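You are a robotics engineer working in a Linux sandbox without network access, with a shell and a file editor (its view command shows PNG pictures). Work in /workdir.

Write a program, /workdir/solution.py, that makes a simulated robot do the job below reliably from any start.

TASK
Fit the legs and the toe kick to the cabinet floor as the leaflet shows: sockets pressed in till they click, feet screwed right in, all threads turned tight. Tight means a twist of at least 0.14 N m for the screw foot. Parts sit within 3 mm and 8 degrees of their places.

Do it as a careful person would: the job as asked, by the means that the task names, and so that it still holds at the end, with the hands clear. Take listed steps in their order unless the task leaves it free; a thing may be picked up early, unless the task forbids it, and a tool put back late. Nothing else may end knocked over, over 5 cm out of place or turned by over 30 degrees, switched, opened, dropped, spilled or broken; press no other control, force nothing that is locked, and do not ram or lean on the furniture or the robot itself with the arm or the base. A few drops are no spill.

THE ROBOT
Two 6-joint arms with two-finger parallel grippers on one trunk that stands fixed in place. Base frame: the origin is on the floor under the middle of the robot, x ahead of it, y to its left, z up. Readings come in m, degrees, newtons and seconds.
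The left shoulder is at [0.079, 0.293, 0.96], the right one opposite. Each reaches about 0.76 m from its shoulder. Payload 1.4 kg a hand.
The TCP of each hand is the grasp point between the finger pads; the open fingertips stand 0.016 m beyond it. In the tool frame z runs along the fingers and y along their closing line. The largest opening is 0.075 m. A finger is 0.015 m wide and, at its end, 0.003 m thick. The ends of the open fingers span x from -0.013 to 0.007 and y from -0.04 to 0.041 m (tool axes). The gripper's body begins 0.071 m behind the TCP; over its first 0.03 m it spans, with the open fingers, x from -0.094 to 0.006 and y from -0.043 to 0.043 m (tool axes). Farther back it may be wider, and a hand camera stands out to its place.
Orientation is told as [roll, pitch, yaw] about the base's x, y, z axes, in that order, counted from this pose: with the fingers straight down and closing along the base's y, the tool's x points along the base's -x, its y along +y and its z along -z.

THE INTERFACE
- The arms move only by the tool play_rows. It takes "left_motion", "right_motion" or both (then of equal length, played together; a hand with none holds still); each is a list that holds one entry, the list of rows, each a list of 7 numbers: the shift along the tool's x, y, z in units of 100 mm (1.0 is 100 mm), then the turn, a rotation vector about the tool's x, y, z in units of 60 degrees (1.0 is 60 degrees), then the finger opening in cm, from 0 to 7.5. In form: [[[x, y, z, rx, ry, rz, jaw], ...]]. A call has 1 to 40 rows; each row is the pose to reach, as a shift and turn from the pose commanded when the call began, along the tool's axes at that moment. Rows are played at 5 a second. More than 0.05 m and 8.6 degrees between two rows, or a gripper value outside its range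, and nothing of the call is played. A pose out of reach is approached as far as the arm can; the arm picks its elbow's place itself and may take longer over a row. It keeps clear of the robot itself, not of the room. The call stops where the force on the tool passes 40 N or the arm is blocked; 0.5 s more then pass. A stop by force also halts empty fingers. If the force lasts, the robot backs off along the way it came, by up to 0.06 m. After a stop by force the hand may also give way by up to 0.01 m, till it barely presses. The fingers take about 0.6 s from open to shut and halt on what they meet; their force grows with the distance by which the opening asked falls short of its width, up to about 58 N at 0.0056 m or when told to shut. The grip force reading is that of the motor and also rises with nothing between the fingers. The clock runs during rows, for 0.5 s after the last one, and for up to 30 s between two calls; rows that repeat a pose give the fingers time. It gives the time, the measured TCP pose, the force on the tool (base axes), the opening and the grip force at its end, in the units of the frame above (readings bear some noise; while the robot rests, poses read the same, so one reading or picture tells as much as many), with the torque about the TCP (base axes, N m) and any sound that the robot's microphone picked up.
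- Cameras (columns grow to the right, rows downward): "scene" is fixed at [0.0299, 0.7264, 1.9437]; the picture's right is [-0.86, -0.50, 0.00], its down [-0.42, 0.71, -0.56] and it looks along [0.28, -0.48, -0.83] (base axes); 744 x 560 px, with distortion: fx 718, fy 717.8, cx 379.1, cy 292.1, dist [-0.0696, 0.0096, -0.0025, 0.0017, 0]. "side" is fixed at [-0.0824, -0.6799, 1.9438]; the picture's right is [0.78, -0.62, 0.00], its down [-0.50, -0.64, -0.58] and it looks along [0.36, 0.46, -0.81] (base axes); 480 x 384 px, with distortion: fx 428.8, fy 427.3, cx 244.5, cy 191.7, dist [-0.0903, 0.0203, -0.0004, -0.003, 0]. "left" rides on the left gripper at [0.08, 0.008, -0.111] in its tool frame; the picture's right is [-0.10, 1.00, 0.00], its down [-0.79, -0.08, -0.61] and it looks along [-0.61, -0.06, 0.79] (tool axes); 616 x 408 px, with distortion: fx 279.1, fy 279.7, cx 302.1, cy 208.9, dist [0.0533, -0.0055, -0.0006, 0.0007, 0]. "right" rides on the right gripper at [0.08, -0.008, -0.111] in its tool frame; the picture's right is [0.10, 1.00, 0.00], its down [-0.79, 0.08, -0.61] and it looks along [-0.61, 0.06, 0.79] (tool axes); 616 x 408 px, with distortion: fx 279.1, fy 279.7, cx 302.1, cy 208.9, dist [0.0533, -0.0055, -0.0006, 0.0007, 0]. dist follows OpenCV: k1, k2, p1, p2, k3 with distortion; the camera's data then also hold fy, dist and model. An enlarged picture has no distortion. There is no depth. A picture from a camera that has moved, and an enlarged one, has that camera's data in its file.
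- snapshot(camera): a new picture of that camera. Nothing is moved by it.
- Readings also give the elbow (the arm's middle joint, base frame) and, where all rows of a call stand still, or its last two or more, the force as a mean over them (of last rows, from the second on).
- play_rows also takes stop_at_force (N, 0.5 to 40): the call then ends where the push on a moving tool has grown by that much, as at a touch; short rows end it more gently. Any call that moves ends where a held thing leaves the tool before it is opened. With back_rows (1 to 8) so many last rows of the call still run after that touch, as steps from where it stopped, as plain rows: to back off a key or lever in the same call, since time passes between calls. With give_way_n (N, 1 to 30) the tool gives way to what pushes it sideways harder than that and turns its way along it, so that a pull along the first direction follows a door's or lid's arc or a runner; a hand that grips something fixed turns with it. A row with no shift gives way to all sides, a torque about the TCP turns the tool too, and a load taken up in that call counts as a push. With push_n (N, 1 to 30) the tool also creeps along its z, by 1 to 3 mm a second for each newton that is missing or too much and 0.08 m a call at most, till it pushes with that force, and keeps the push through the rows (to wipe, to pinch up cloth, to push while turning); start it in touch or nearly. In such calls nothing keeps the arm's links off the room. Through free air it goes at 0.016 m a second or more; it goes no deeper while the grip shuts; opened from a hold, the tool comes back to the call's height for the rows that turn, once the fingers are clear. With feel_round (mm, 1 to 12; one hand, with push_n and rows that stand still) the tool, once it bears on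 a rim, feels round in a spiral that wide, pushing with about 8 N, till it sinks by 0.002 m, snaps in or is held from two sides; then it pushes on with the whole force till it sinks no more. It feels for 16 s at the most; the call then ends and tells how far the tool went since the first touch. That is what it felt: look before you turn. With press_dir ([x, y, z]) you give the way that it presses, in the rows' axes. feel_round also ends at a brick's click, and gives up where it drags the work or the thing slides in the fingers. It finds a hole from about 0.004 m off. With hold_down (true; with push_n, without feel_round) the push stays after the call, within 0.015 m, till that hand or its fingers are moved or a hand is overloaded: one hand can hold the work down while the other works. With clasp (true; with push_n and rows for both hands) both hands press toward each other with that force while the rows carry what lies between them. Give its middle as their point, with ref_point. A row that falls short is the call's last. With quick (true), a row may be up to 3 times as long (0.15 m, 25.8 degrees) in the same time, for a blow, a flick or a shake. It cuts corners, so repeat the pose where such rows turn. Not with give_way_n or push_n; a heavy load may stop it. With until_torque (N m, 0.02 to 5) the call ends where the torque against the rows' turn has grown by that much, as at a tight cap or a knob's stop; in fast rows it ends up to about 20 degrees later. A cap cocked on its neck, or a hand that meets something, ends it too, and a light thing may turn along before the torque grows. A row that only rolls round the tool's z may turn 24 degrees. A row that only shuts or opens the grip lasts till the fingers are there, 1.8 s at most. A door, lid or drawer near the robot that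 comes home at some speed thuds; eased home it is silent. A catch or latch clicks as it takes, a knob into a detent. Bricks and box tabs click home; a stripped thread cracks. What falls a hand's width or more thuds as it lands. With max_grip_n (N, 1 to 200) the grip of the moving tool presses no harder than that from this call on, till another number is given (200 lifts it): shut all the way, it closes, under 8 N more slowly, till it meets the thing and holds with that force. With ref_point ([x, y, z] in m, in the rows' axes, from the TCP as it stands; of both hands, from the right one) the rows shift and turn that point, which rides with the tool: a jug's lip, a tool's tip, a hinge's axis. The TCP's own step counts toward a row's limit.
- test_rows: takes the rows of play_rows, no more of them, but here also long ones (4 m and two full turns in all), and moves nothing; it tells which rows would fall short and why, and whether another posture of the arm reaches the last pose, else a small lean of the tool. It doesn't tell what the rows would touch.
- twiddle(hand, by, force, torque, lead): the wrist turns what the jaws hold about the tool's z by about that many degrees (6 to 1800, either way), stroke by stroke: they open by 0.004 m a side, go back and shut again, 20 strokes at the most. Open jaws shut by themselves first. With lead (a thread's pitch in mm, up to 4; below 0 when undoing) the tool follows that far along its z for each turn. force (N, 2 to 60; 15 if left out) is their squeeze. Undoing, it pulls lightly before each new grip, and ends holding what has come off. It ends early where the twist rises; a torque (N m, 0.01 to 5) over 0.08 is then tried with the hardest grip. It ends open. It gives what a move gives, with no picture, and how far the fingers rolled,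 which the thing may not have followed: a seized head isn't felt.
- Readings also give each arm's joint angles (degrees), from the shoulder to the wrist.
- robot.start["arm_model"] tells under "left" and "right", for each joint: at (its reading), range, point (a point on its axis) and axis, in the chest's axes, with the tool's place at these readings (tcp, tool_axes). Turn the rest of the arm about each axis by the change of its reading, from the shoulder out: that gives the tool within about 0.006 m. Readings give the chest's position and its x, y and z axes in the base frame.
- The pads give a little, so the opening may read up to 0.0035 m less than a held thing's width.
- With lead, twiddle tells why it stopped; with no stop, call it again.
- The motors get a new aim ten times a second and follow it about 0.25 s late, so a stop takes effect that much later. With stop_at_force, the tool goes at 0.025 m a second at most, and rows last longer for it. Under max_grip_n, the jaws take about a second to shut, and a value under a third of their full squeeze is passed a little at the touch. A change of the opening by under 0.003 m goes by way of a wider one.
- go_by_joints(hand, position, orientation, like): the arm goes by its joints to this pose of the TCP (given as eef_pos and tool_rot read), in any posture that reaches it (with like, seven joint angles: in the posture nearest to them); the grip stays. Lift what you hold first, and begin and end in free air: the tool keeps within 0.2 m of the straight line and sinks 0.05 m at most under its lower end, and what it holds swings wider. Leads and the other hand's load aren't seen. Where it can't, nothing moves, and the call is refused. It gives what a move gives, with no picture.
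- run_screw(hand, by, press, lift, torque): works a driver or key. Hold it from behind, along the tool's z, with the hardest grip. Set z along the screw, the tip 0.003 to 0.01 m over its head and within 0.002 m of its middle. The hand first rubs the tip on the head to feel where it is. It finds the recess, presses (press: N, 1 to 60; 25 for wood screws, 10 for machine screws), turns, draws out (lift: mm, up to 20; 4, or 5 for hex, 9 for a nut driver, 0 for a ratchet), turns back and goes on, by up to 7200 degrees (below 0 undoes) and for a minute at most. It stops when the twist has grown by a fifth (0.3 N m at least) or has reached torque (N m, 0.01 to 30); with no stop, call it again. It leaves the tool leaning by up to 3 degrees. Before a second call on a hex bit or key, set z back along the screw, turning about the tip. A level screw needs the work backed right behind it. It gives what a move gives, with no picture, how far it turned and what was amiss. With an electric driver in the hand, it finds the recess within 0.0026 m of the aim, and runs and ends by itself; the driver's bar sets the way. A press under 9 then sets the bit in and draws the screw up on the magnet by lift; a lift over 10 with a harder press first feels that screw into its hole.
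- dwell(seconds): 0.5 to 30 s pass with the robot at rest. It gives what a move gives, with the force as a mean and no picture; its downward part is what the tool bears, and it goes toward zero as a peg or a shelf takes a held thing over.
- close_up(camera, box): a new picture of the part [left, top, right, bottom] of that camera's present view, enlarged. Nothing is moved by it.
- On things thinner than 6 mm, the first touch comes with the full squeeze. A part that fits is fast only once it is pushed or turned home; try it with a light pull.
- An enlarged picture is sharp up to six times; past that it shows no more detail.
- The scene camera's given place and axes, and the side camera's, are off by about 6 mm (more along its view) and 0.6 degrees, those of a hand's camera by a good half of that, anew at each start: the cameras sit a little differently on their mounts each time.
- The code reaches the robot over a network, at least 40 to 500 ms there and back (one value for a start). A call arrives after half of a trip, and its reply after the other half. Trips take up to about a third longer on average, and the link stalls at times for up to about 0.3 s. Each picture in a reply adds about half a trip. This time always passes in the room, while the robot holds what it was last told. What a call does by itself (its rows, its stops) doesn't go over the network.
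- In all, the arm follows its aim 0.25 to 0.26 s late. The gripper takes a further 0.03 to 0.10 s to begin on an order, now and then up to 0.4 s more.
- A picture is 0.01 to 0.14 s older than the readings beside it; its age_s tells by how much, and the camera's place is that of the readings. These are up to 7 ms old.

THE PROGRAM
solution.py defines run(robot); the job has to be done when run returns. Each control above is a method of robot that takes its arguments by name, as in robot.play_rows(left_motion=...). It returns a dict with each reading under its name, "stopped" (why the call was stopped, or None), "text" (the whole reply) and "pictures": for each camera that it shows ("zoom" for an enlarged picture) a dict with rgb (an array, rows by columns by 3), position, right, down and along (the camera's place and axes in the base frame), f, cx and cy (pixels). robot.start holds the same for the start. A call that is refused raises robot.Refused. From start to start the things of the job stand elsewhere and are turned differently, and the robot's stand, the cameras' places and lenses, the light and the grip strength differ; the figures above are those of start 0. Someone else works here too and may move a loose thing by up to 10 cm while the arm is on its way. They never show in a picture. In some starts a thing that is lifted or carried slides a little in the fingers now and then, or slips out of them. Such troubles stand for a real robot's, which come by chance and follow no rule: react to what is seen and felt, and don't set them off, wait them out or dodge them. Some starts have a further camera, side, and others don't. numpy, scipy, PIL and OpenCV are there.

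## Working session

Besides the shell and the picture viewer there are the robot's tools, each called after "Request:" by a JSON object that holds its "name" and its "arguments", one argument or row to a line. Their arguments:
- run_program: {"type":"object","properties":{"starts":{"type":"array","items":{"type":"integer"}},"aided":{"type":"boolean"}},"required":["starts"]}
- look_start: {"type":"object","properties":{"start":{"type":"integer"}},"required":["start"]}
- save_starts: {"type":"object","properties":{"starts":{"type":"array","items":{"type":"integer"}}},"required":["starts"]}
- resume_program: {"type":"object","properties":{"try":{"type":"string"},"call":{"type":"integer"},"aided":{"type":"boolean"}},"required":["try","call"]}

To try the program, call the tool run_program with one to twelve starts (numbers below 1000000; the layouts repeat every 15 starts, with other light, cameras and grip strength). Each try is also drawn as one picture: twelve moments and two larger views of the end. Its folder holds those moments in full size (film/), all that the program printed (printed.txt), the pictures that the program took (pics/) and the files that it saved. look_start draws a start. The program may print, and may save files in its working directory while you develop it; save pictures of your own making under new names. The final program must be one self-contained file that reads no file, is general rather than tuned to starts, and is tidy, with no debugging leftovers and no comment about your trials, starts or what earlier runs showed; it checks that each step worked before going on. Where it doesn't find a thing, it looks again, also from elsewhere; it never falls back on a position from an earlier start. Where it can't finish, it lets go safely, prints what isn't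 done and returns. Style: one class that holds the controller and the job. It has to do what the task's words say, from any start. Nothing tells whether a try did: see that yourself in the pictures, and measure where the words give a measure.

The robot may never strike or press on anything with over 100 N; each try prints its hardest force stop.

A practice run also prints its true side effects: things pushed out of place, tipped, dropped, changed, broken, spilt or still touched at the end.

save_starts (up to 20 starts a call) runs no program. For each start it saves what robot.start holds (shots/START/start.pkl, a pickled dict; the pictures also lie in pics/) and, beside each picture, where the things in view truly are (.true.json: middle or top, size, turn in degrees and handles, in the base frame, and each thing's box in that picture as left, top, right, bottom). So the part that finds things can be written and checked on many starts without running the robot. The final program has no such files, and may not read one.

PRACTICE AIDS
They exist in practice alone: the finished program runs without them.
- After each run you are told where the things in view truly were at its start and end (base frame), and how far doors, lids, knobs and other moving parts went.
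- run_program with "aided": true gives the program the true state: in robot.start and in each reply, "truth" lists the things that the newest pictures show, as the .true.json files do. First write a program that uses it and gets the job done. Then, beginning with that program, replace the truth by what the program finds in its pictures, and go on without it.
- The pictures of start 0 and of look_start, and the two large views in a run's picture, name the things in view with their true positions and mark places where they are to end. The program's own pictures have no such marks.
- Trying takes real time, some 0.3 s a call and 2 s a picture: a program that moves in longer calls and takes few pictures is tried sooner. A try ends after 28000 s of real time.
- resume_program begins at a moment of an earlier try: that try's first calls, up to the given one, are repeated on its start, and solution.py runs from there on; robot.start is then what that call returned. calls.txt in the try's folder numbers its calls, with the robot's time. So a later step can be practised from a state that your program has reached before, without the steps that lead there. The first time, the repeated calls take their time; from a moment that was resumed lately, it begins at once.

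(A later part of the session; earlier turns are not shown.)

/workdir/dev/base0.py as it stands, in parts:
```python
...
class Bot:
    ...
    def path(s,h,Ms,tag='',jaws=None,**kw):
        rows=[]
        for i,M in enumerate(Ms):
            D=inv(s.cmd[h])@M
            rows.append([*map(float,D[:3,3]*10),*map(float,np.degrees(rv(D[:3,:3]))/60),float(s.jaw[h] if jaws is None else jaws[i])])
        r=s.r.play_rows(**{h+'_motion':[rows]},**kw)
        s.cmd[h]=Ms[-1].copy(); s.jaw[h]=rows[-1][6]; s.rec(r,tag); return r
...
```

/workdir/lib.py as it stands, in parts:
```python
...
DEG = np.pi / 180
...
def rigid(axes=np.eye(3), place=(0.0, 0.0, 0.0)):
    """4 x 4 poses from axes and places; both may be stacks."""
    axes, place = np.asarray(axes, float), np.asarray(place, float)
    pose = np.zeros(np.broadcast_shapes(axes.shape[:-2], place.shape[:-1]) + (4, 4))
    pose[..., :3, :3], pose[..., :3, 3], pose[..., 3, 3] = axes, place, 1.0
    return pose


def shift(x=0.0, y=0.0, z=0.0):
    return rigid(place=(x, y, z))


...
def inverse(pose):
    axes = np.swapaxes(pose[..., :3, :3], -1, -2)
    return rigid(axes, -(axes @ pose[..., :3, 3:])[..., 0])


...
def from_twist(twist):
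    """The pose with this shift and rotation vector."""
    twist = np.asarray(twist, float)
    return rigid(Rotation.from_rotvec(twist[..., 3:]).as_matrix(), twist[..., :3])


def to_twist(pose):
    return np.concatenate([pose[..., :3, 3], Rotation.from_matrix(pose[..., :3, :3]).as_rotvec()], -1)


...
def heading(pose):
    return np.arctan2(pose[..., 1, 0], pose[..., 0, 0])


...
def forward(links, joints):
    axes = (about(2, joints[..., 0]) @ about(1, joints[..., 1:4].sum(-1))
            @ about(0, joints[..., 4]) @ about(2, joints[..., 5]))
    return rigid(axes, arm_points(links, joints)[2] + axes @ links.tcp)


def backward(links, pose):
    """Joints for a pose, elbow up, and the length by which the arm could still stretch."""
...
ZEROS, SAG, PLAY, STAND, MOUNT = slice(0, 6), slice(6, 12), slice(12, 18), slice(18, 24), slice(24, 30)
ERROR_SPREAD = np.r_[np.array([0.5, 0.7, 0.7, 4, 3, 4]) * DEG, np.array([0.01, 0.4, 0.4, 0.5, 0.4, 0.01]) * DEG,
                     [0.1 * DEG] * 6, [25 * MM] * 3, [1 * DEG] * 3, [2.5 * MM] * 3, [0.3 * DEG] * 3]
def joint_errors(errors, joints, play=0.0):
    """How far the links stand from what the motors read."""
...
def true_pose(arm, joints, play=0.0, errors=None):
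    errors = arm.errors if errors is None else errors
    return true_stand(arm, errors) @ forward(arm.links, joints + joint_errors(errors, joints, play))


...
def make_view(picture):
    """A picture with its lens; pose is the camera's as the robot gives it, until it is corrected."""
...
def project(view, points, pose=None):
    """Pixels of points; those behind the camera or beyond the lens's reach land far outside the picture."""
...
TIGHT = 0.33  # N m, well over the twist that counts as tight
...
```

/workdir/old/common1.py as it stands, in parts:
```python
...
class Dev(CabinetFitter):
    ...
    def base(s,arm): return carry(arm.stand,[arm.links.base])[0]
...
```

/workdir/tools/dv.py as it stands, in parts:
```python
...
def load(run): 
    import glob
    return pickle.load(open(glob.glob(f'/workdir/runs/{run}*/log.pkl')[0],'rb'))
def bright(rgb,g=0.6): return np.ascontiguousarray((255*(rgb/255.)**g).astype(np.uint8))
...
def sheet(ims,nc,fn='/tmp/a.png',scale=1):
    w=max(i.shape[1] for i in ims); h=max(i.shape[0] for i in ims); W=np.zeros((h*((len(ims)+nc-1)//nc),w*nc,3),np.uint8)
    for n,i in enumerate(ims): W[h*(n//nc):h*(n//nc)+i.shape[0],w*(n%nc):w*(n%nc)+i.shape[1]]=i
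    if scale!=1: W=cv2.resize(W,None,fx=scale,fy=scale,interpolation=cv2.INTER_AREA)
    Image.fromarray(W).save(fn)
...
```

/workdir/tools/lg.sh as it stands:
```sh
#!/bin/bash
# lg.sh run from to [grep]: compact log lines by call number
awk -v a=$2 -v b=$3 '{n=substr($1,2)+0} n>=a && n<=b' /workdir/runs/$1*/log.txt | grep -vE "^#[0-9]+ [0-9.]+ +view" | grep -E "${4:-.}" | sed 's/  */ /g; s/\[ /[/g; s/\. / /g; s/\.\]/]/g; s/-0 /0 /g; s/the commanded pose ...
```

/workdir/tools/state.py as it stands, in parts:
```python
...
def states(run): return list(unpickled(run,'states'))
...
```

View /tmp/a.png

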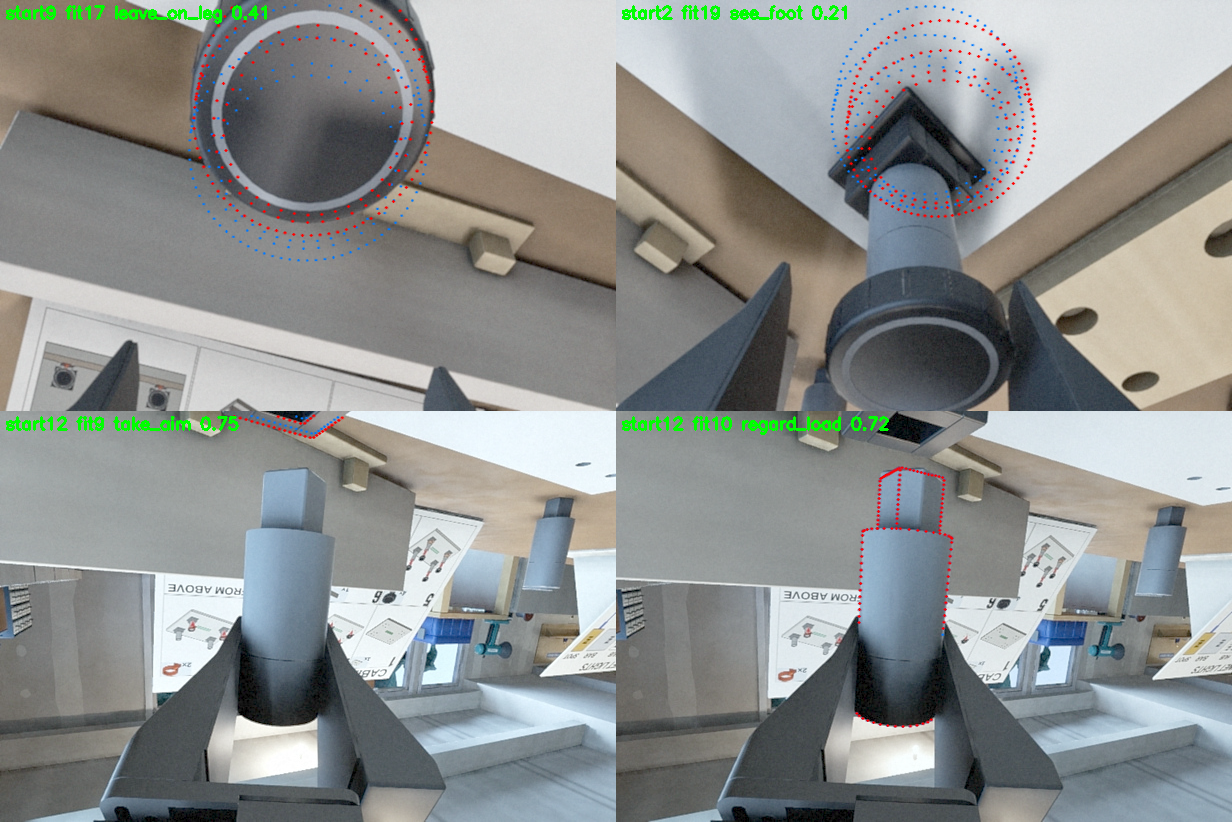

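```bash
cd /workdir; Q=' ' W=400 tools/lg.sh 016_start2 50 121 'fit|travel' | sed 's/ F \[.*gap [0-9.]* [0-9.]*//' | cut -c1-190; python3 - <<'E'
import pickle,numpy as np,glob
for n in (2,5,9,1):
    s=pickle.load(open(f'/workdir/runs/016_start{n}/start.pkl','rb')); m=s['arm_model']['right']; print(n,m['point'][0],m['point'][1],m['tcp'],s['right_eef_pos'],s['chest position'])
E
```

```text
#50 58.2 SURVEY [('holder', 27, 310, 12, 0), ('toe kick', 220, -18, 50, 0), ('holder', 27, -311, 12, 0), ('socket', -118, -354, 23, 0), ('tube', 285, 284, 55, 0), ('tube', 254, 206, 54, 0), 
#51 84.0 r travel<go_over 10 tcp [-123.2 -355 81.7] off [-1.5 -0.9 2.5 -0.1 0.1 -0.3] q [-39 12 128 31 -2 -34] e [0.15 0.44 0.17 -0.49 -0.16 -0.01]
#52 84.0 fit1 refit<look_closely SOCKET v[29] moved [2.9 -3.7 0.3 -0.1 -0.1 0.8] at [-115.3 -357.9 0.9 -0.2 -0.1 0.3] score 0.85 n 219
#53 85.2 r travel<go_over 2 tcp [-120.4 -357.7 80.8] off [-1.5 0.1 1.3 0 0.1 -0.4] q [-39 13 127 31 -3 -35] e [0.1 0.32 -0.12 -0.28 -0.15 -0.23]
#58 90.9 fit2 regard_load<fetch SOCKET v[30] moved [0.1 0.6 0.1 -0.1 -0.1 0.1] at [-115.3 -356.8 40.7 -0.1 0.1 0.4] score 0.82 n 183
#59 95.9 r travel<take_aim 21 load [77.4 119.6 44.1] off [2.2 -0.6 1.1 0.4 -0.3 -0.2] q [35 63 44 63 2 39] e [0.13 0.31 -0.38 0.44 0.13 -0.01]
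#60 95.9 fit3 regard_load<take_aim SOCKET v[31] moved [-0.4 -0.4 0 -0.5 1.3 -0.2] at [76.9 119 44.5 -0.2 1 -0.3] score 0.75 n 192
#60 95.9 fit4 take_aim<deliver LEG_HOLES v[31] moved [3.6 4.4 0 0 0 0 ] at [78.6 124.4 0 0 0 0 ] score 0.86 n 24
#71 108.3 fit5 leave_on_leg<deliver SOCKET v[32] moved [1.1 2.2 3.3 -0.3 0.5 -0.2] at [75.2 125.4 12.3 -0.3 0.5 0 ] score 0.80 n 223
#72 113.5 r travel<go_over 16 tcp [-144 317.8 110.5] off [1.4 -3.3 -5.1 -0.9 0.2 -0.6] q [70 56 48 51 -7 -13] e [0.08 -0.53 -0.01 -0.27 -0.27 -0.25]
#73 113.5 fit6 refit<look_closely TUBE v[33] moved [-2.3 4 2.6 0.3 0.3 7.6] at [-147.6 329.5 2.7 0.4 0.1 66.4] score 0.84 n 176
#74 114.9 r travel<go_over 2 tcp [-146.8 322.6 116.9] off [1.2 -2.1 -1.3 -0.4 0.4 -0.1] q [71 55 48 51 -5 -6] e [0.15 -0.12 -0.06 -0.31 0.29 0.05]
#81 122.3 fit7 regard_load<fetch TUBE v[34] moved [-1 0.1 -0.4 0.1 0.4 2.8] at [-149.4 328.9 40.3 0.4 0.8 69.3] score 0.88 n 144
#82 126.3 r travel<take_aim 16 load [69.9 119.8 64.7] off [-4 0.6 -6.2 -0.7 0.8 0.5] q [38 43 66 48 8 28] e [-0.25 -0.57 -0.24 -0.08 0.06 0.14]
#83 126.3 fit8 regard_load<take_aim TUBE v[35] moved [-0.3 -0.3 0.1 -0.1 0.1 -3.2] at [70.1 119.6 64.9 -0.7 0.9 -2.8] score 0.86 n 145
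#83 126.3 fit9 take_aim<deliver SOCKET v[35] moved [1.4 1.2 0.1 0 0 -0.2] at [76.4 121.2 9.1 0 0 -0.2] score 0.76 n 228
#91 135.0 fit10 leave_on_leg<deliver TUBE v[36] moved [0.1 1.3 2.4 0 -0.3 0.3] at [74.2 122.9 26.9 0 -0.3 0 ] score 0.91 n 128
#92 141.5 r travel<go_over 21 tcp [39.5 -433.8 86.5] off [-0.4 0.7 3.3 -0.2 -0.2 0.2] q [-36 38 87 34 3 13] e [0.04 0.71 -0.37 0.11 -0.07 0.13]
#93 141.5 fit11 refit<look_closely FOOT v[37] moved [4.8 -4.1 2.9 -0.3 -0.1 0.7] at [47.5 -441.6 2 -0.2 0.1 -0.1] score 0.91 n 190
#94 142.8 r travel<go_over 2 tcp [44.8 -437.9 86.7] off [0.3 0.5 0.6 -0.3 -0.4 -0.2] q [-36 39 86 35 3 12] e [0 0.51 -0.81 0.67 -0.05 -0.24]
#100 149.3 fit12 regard_load<fetch FOOT v[38] moved [0.8 1.5 -0.1 -0.5 -0.8 0.2] at [46.3 -439.2 39 -0.4 0 0 ] score 0.90 n 169
#101 155.2 r travel<take_aim 25 load [75 118.7 138.7] off [0.4 -1.1 -1.8 -0.2 0.5 -0.5] q [37 51 43 67 -3 -4] e [0.06 -0.74 1 -0.69 0.05 -0.28]
#102 155.2 fit13 regard_load<take_aim FOOT v[39] moved [0.2 0.1 -0.4 -0.2 0.1 0 ] at [75.4 118.5 138.5 0 0.8 89.5] score 0.79 n 170
#102 155.2 fit14 take_aim<deliver TUBE v[39] moved [-3.8 -2.9 0 0 -0.9 0 ] at [70.4 119.9 24.5 0 -0.9 0 ] score 0.55 n 119
#116 171.5 fit15 leave_on_leg<deliver FOOT v[40] moved [2.7 0.9 6 -1.6 0.4 -1.1] at [70.1 120.5 117 -0.9 1.6 89 ] score 0.56 n 194
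#117 173.2 r travel<screw 4 tcp [65.9 117.3 173.9] off [-1.7 -1.2 -2.4 0.2 0.2 0.4] q [37 56 34 74 -1 1] e [0.02 1.58 -3.54 2.01 0.37 0.4 ]
#119 173.2 fit16 see_foot<see_foot FOOT v[41] moved [1.4 2.6 0.5 0 0.5 0 ] at [71.4 123.1 96.5 0 0.5 0 ] score 0.29 n 186
#119 173.2 fit17 see_foot<see_foot FOOT v[41] moved [3.4 3.1 3.8 0.5 0.4 0 ] at [73.5 123.6 107.3 0.5 0.4 0 ] score 0.35 n 186
#119 173.2 fit18 see_foot<see_foot FOOT v[41] moved [5.5 3.1 5.5 1.2 0.4 0 ] at [75.6 123.6 116.5 1.2 0.4 0 ] score 0.55 n 191
2 [0.06, -0.3, -0.0409] [0.0753, -0.3128, 0.0] [0.2368, -0.4891, 0.0492] [0.2368, -0.4893, 1.0093] [-0.0, -0.0, 0.9598]
5 [0.06, -0.3, -0.0409] [0.0776, -0.3095, 0.0] [0.2748, -0.4442, -0.0032] [0.2747, -0.4442, 0.9568] [-0.0, -0.0001, 0.96]
9 [0.06, -0.3, -0.0409] [0.0772, -0.3101, 0.0] [0.2724, -0.4549, -0.0025] [0.2725, -0.4551, 0.9577] [-0.0001, 0.0001, 0.9602]
1 [0.06, -0.3, -0.0409] [0.0775, -0.3097, 0.0] [0.2766, -0.4461, 0.0296] [0.2764, -0.4462, 0.9899] [0.0, -0.0, 0.9599]
```

```bash
cd /workdir; cat > /tmp/t.py <<'E'
import sys; sys.path.insert(0,'/workdir/tools')
from state import *
ims=[]
for n in (2,9,1,5):
    st=pickle.load(open(f'/workdir/runs/016_start{n}/start.pkl','rb')); print(list(st['pictures']))
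    v=make_view(st['pictures'].get('side') or st['pictures']['scene'])
    c=project(v,np.array([[0.06,-0.3,0.87]]))[0]; k=6; im=cv2.warpAffine(v.rgb,np.array([[k,0,300-k*c[0]],[0,k,250-k*c[1]]]),(600,500),flags=cv2.INTER_CUBIC); im=bright(im)
    pts=np.array([(0.06+0.04*np.cos(a),-0.3+0.04*np.sin(a),0.86) for a in np.arange(0,6.28,0.2)]+[(0.16,y,0.86) for y in np.arange(-0.435,0,0.01)]+[(x,-0.435,0.86) for x in np.arange(-0.1,0.16,0.01)])
    for p in (project(v,pts)-c)*k+(300,250): cv2.circle(im,tuple(int(x) for x in p),2,(255,0,0),-1)
    ims.append(im)
sheet(ims,2)
E
python3 /tmp/t.py
```

```text
['scene', 'right', 'left', 'side']
['scene', 'right', 'left', 'side']
['scene', 'right', 'left', 'side']
['scene', 'right', 'left', 'side']
```

View /tmp/a.png

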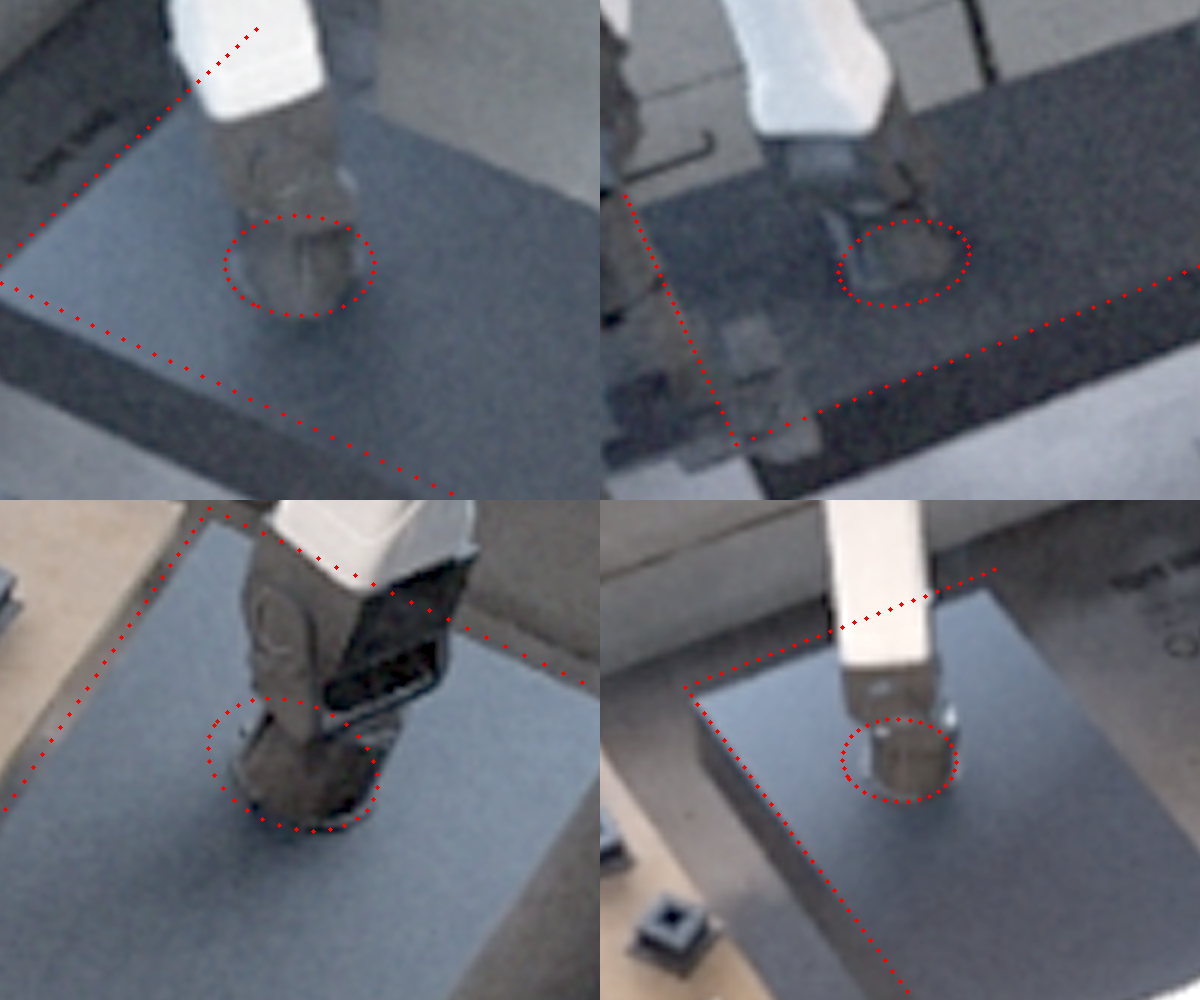

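```bash
cd /workdir; cat > /tmp/t.py <<'E'
import sys; sys.path.insert(0,'/workdir/tools')
from state import *
np.set_printoptions(precision=1,suppress=True,linewidth=200)
st=states('016_start2')[-1][1]; arm=st['arms'][1]
print(arm.errors[STAND][:3]*1000, arm.stand[:3,3]*1000, heading(arm.stand)/DEG)
for q in ([-39,12,128,31,-2,-34],[35,63,44,63,2,39],[70,56,48,51,-7,-13],[-36,38,87,34,3,13],[37,51,43,67,-3,-4],*[s[0]/DEG for s in arm.sightings]):
    q=np.array(q)*DEG; T=inverse(arm.stand)@true_pose(arm,q); R=forward(arm.links,q)
    qp,stretch=backward(arm.links,T)
    print(q/DEG,(T[:3,3]-R[:3,3])*1000, to_twist(T@inverse(R))[3:]/DEG,'phys-read',(qp-q)/DEG,round(stretch*1000,1))
E
python3 /tmp/t.py; sed -n 1,46p tools/fitkin.py | cut -c1-200
```

```text
[29.4 12.2 -6.7] [-406.  105. -740.] 0.23769143740145698
[-39.  12. 128.  31.  -2. -34.] [12.4 26.5 -2.8] [3.  3.7 3.5] phys-read [ 5.7  3.  -3.   4.7  0.   2.2] 224.5
[35. 63. 44. 63.  2. 39.] [ 8.3 -4.  -8. ] [-4.4  4.2  3.4] phys-read [ -0.4  16.3 -30.2  19.7   0.7  -3.9] -10.8
[ 70.  56.  48.  51.  -7. -13.] [ 21.4 -11.7 -19.9] [-6.5  0.2  3.2] phys-read [ -2.1  12.2 -20.3  15.    0.   -5.8] 3.8
[-36.  38.  87.  34.   3.  13.] [10.4 27.1 -5.2] [2.5 4.6 3.4] phys-read [ 3.7  3.5 -5.5  7.2  0.6  0.2] 87.5
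[37. 51. 43. 67. -3. -4.] [  9.7  -2.3 -11. ] [-4.8  3.6  3.3] phys-read [ -0.3  16.5 -29.2  18.6   0.6  -4. ] -8.5
[29.1 23.3 85.4 70.6 -0.4  0.4] [ 8.3  0.2 -1.7] [-3.3  4.6  3.4] phys-read [ 0.1  7.3 -9.2  7.5  0.8 -3.2] 74.6
[29.6 21.7 94.2 59.2  0.  68.7] [ 5.4 -0.5 -6.6] [-3.5  4.5  3.4] phys-read [ 0.   7.  -8.6  7.2  0.8 -3.4] 98.2
[ 46.8  -8.9 122.8  46.2  15.7  49.4] [ 10.9  -7.2 -12.7] [-6.1  3.4  3.2] phys-read [-1.9  6.6 -3.9  2.5  0.2 -5.6] 202.3
[ 29.9 -39.9 150.2  26.4   0.7   4.9] [ 10.9   0.1 -19.7] [-5.3  3.4  2.8] phys-read [-0.4  9.6 -1.9 -2.1  0.1 -4.3] 316.1
[ 11.  -10.1 123.4  45.3 -16.6 -42.3] [  6.8   7.8 -10.4] [-2.4  4.   3.2] phys-read [ 2.1  6.6 -4.3  2.6  1.  -1.6] 202.8
[ 27.9  20.3  94.4  58.9  -1.1 -62.2] [ 9.1  2.4 -5.7] [-3.4  4.5  3.4] phys-read [ 0.2  7.  -8.4  7.   0.7 -3.3] 99.2
[ 28.8  18.6 101.5  46.7  -1.9  -6.8] [ 8.1 -0.7 -6.7] [-3.8  4.2  3.4] phys-read [ 0.   6.8 -8.   6.8  0.7 -3.5] 120.1
import sys; sys.path.insert(0,'tools'); sys.path.insert(0,'dev')
from pnp import *
J=[0,1,3,4,5,6]
class Kin:
    def __init__(s,m,chest=(0,0,0.96)):
        s.q0=np.radians(np.array(m['at'])[J]); s.pt=np.array(m['point'])[J]+chest; s.ax=np.array(m['axis'])[J]; s.ax/=np.linalg.norm(s.ax,axis=1)[:,None]
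        u,_,v=np.linalg.svd(np.array(m['tool_axes']).T); s.M=T(u@v,np.array(m['tcp'])+chest)
    def chain(s,q):
        G=np.eye(4); Gs=[]; P=[];A=[]
        for i in range(6):
            P.append(G[:3,:3]@s.pt[i]+G[:3,3]); A.append(G[:3,:3]@s.ax[i])
            R=ex(s.ax[i]*(q[i]-s.q0[i])); G=G@T(R,s.pt[i]-R@s.pt[i])
        return G@s.M,np.array(P),np.array(A)
    def fk(s,q): return s.chain(q)[0]
    def ik(s,M,q):
        for it in range(8):
            F,P,A=s.chain(q); e=np.r_[M[:3,3]-F[:3,3],rv(M[:3,:3]@F[:3,:3].T)]
            Jm=np.r_[np.cross(A,F[:3,3]-P).T,A.T]; q=q+np.linalg.solve(Jm,e)
        return q
def grav(K,q):
    F,P,A=K.chain(q); hand=F[:3,:3]@[-0.044,0,-0.12]+F[:3,3]
    ms=[(1.3,(P[1]+P[2])/2,1),(1.2,(P[2]+P[3])/2,2),(0.45,(P[3]+P[4])/2,3),(0.4,P[5],4),(0.8,hand,5)]
    return np.array([sum(A[j]@np.cross(c-P[j],[0,0,-9.81*m]) for m,c,l in ms if l>=j) for j in range(6)])
if __name__=='__main__':
  for rn in sys.argv[1:]:
    model,out=pickle.load(open(rn+'/pnp.pkl','rb'))
    for h in('left','right'):
        K=Kin(model[h]); D=[o for o in out if o['h']==h]
        for o in D:
            q=np.radians(np.array(o['e'][h+'_joint angles'])[J]); o['q']=K.ik(o['M'],q); o['g']=grav(K,o['q'])
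        print(h,'fk check mm',max(np.abs(K.fk(np.radians(np.array(o['e'][h+'_joint angles'])[J]))-o['M'])[:3,3].max() for o in D)*1000, len(D))
        for name,use in (('off+cam',0),('off+cam+sag',1)):
            def f(x,full=False):
                r=[]
                for o in D:
                    F=K.fk(o['q']+x[:6]+use*x[12:18]*o['g']); C=F@inv(o['M'])@o['C']@T(ex(x[6:9]),x[9:12]); E=inv(o['C2'])@C
                    Et=inv(o['Mt'])@C@inv(o['C'])@o['M']
                    r.append(np.r_[Et[:3,3]*1000,np.degrees(rv(E[:3,:3]))*4])
                r=np.array(r)
                if full: return r
                return np.r_[r.ravel(),x[:6]/0.1*.5,x[6:9]/0.006*.5,x[9:12]/0.003*.5,x[12:]/0.02*.5]
            s=least_squares(f,np.zeros(18)); r=f(s.x,True)
            print(' ',name,'off',np.degrees(s.x[:6]).round(2),'cam',np.degrees(s.x[6:9]).round(2),(s.x[9:12]*1000).round(1),'sag',np.degrees(s.x[12:]).round(2),'rms',np.sqrt((r**2).mean(0)).round(2))
        if len(sys.argv)==2:
          for o in D:
            C=o['C2']@inv(T(ex(s.x[6:9]),s.x[9:12])); qt=K.ik(C@inv(o['C'])@o['M'],o['q']); print('    ',np.degrees(qt-o['q']).round(2),o['g'].round(2),np.degrees(o['q']).round(0))
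```

```bash
cd /workdir
cat > tools/models2.py <<'E'
import sys; sys.path.insert(0,'/workdir/tools')
from state import *
FL={4:(.498,-.07),12:(.497,-.1205),8:(.448,.08),9:(.448,-.07),2:(.398,-.12),10:(.348,-.02),1:(.398,-.07),5:(.398,-.07)}
def phys(arm,q,play,e,c):
    return q+joint_errors(e,q,play)+(backward(arm.links,rigid(place=c*1e-3)@forward(arm.links,q))[0]-q)*1e3
def solve(arm,floor,linear=True):
    joints, play, seen, weights = (np.array(c) for c in zip(*arm.sightings))
    spread=np.r_[ERROR_SPREAD,[0.03]*3]; spread[18:21]=(1e-3,1e-3,1e-3)
    def misses(x):
        e=x*spread; st=inverse(floor)@rigid(place=arm.links.base)@from_twist(e[STAND])@rigid(place=-arm.links.base)
        F=forward(arm.links,phys(arm,joints,play,e,e[30:])) if linear else rigid(place=e[30:])@forward(arm.links,joints+joint_errors(e,joints,play))
        return np.r_[(weights@to_twist(seen@st@F@arm.mount@from_twist(e[MOUNT]))[...,None]).ravel(),x]
    r=least_squares(misses,np.zeros(33),loss='soft_l1',f_scale=2.0)
    return r.x*spread, r.cost
np.set_printoptions(precision=1,suppress=True,linewidth=200)
X=[];Y=[]
for run in sorted(glob.glob('/workdir/runs/016_*')+glob.glob('/workdir/runs/015_*')):
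    run=run.split('/')[-1]; n=int(run.split('start')[1])
    if n not in FL: continue
    st=states(run)[-1][1]
    for arm in st['arms']:
        if len(arm.sightings)<6 or (run[:3]=='015'): continue
        e,c=solve(arm,shift(*FL[n],0.74)); e2,c2=solve(arm,shift(*FL[n],0.74),False)
        print(run,arm.name[0],'cost %.1f (plain %.1f)'%(c,c2),e[ZEROS]/DEG,'sag',e[SAG][1:5]/DEG,'c',e[30:]*1000,'tilt',e[21:24]/DEG,'mount',e[24:27]*1000)
        X.append(np.r_[e[3:6]/DEG,1,np.sign(arm.links.base[1])]); Y.append(e[30:]*1000)
X,Y=np.array(X),np.array(Y); M=np.linalg.lstsq(X,Y,rcond=None)[0]; np.set_printoptions(precision=2); print(M,(Y-X@M).std(0))
E
export OMP_NUM_THREADS=1; timeout 500 python3 tools/models2.py
```

```text
016_start1 l cost 8.8 (plain 9.0) [-0.1 -0.3 -0.1  2.5 -1.6 -1.8] sag [0.2 0.1 0.5 0.1] c [ 8.8 -0.7 -5. ] tilt [ 0.1 -0.2 -0.2] mount [ 0.8 -0.4  3.4]
016_start1 r cost 4.1 (plain 4.1) [ 0.1 -0.   0.1  1.9  1.   0.4] sag [ 0.1 -0.1  0.2 -0. ] c [ 7.3 -0.  -2. ] tilt [-0.1 -0.2  0.3] mount [-1.  -0.4  2.6]
016_start10 l cost 7.0 (plain 7.2) [ 0.1  0.1 -0.1 -1.6  1.8  0.6] sag [ 0.2 -0.   0.3  0. ] c [-7.9  1.2 -1.2] tilt [ 0.7 -0.4  0.5] mount [-1.2  1.  -1.8]
016_start10 r cost 10.0 (plain 10.0) [ 0.1  0.3  0.4 -1.2  0.6 -0.1] sag [ 0.1 -0.1  0.2  0.1] c [-2.8  0.8  0.5] tilt [-0.5 -0.6  0.2] mount [ 1.7 -0.5 -5.8]
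016_start12 l cost 8.8 (plain 11.0) [-0.   0.1 -0.1  3.5 -0.9 -1.4] sag [ 0.3  0.3  0.7 -0. ] c [13.  -2.5 -5.1] tilt [ 0.4 -0.6 -0.1] mount [-1.1 -3.   0.6]
016_start12 r cost 8.7 (plain 8.8) [-0.1 -0.2  0.6  0.9 -3.7  0.2] sag [0.2 0.  0.2 0. ] c [ 5.  -6.5 -0.3] tilt [-0.6 -0.2 -0.6] mount [ 1.6  1.7 -1.6]
016_start2 l cost 15.6 (plain 16.7) [-0.  -0.1 -0.1  2.5 -0.6  0.9] sag [ 0.4  0.2  0.6 -0.1] c [ 9.4 -2.9 -5.3] tilt [ 0.7 -0.7 -0. ] mount [0.1 0.5 9. ]
016_start2 r cost 11.8 (plain 11.9) [ 0.   0.6  0.6  5.2 -0.4 -3.4] sag [ 0.2 -0.1  0.3 -0. ] c [23.3  1.  -5.1] tilt [-0.8 -1.3  0.1] mount [ 1.6  0.7 -3.1]
016_start4 l cost 13.7 (plain 13.5) [ 0.   0.1  0.5 -1.  -0.1 -1.2] sag [0.2 0.2 0.5 0.1] c [-3.2 -0.5  0.2] tilt [ 0.5 -0.6  0.1] mount [-2.4  1.5 -1.1]
016_start4 r cost 10.5 (plain 10.7) [ 0.  -0.   0.3  1.1  0.3 -1.2] sag [0.3 0.1 0.5 0. ] c [5.8 2.9 0.1] tilt [-0.6 -0.3  0. ] mount [ 0.7 -2.1 -3.6]
016_start5 l cost 6.8 (plain 6.7) [-0.   0.1  0.6 -0.6 -0.4 -2.3] sag [0.2 0.1 0.5 0.1] c [-1.   1.3 -0.6] tilt [ 0.7 -0.7 -0.2] mount [ 1.8  0.  -2.9]
016_start5 r cost 6.6 (plain 6.6) [-0.   0.2  0.6 -0.2 -0.9 -3.2] sag [ 0.2 -0.1  0.2 -0.1] c [2.  0.4 0.7] tilt [-0.5 -0.5 -0.2] mount [-0.9  1.  -2.1]
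016_start8 l cost 5.1 (plain 5.1) [ 0.  -0.1  0.5 -0.8 -0.7  0.7] sag [ 0.2  0.   0.4 -0. ] c [-2.2 -2.8  1.6] tilt [ 0.3 -0.2  0. ] mount [-2.8  0.  -1.5]
016_start8 r cost 13.6 (plain 13.6) [ 0.1 -0.   0.1  0.   1.2  0.6] sag [ 0.2  0.2  0.5 -0.1] c [ 1.9 -0.3 -1.4] tilt [-0.7 -0.6  0.5] mount [2.1 3.3 7.9]
016_start9 l cost 10.0 (plain 10.1) [-0.  -0.   0.8  1.2 -0.2  0.9] sag [0.3 0.2 0.7 0. ] c [ 7.9 -0.8 -2.4] tilt [ 0.6 -0.8 -0.1] mount [ 1.3 -1.7 -3.2]
016_start9 r cost 5.2 (plain 4.9) [-0.1  0.2 -0.1 -2.3 -1.4  0.6] sag [ 0.2 -0.   0.2 -0. ] c [-10.8  -1.5  -1.4] tilt [-0.8 -0.7 -0.4] mount [-1.3  2.2  1.4]
[[ 3.99 -0.17 -0.94]
 [ 0.05  1.36 -0.03]
 [-0.28 -0.88 -0.24]
 [ 0.62 -0.58 -1.18]
 [-0.47 -0.17 -0.5 ]] [1.37 0.89 1.25]
```

```bash
cd /workdir && ls && wc -l src/*.py
```

```text
__pycache__
build.sh
dev
lib.py
old
pics
runs
shots
solution.py
src
start0
tools
   210 src/a_geometry.py
   128 src/b_camera.py
   194 src/c_shapes.py
    66 src/d_parts.py
   164 src/e_search.py
   235 src/f_plan.py
   258 src/j_control.py
   144 src/k_survey.py
   174 src/l_handle.py
   242 src/m_job.py
   190 src/n_kick.py
     4 src/z_run.py
  2009 total
```

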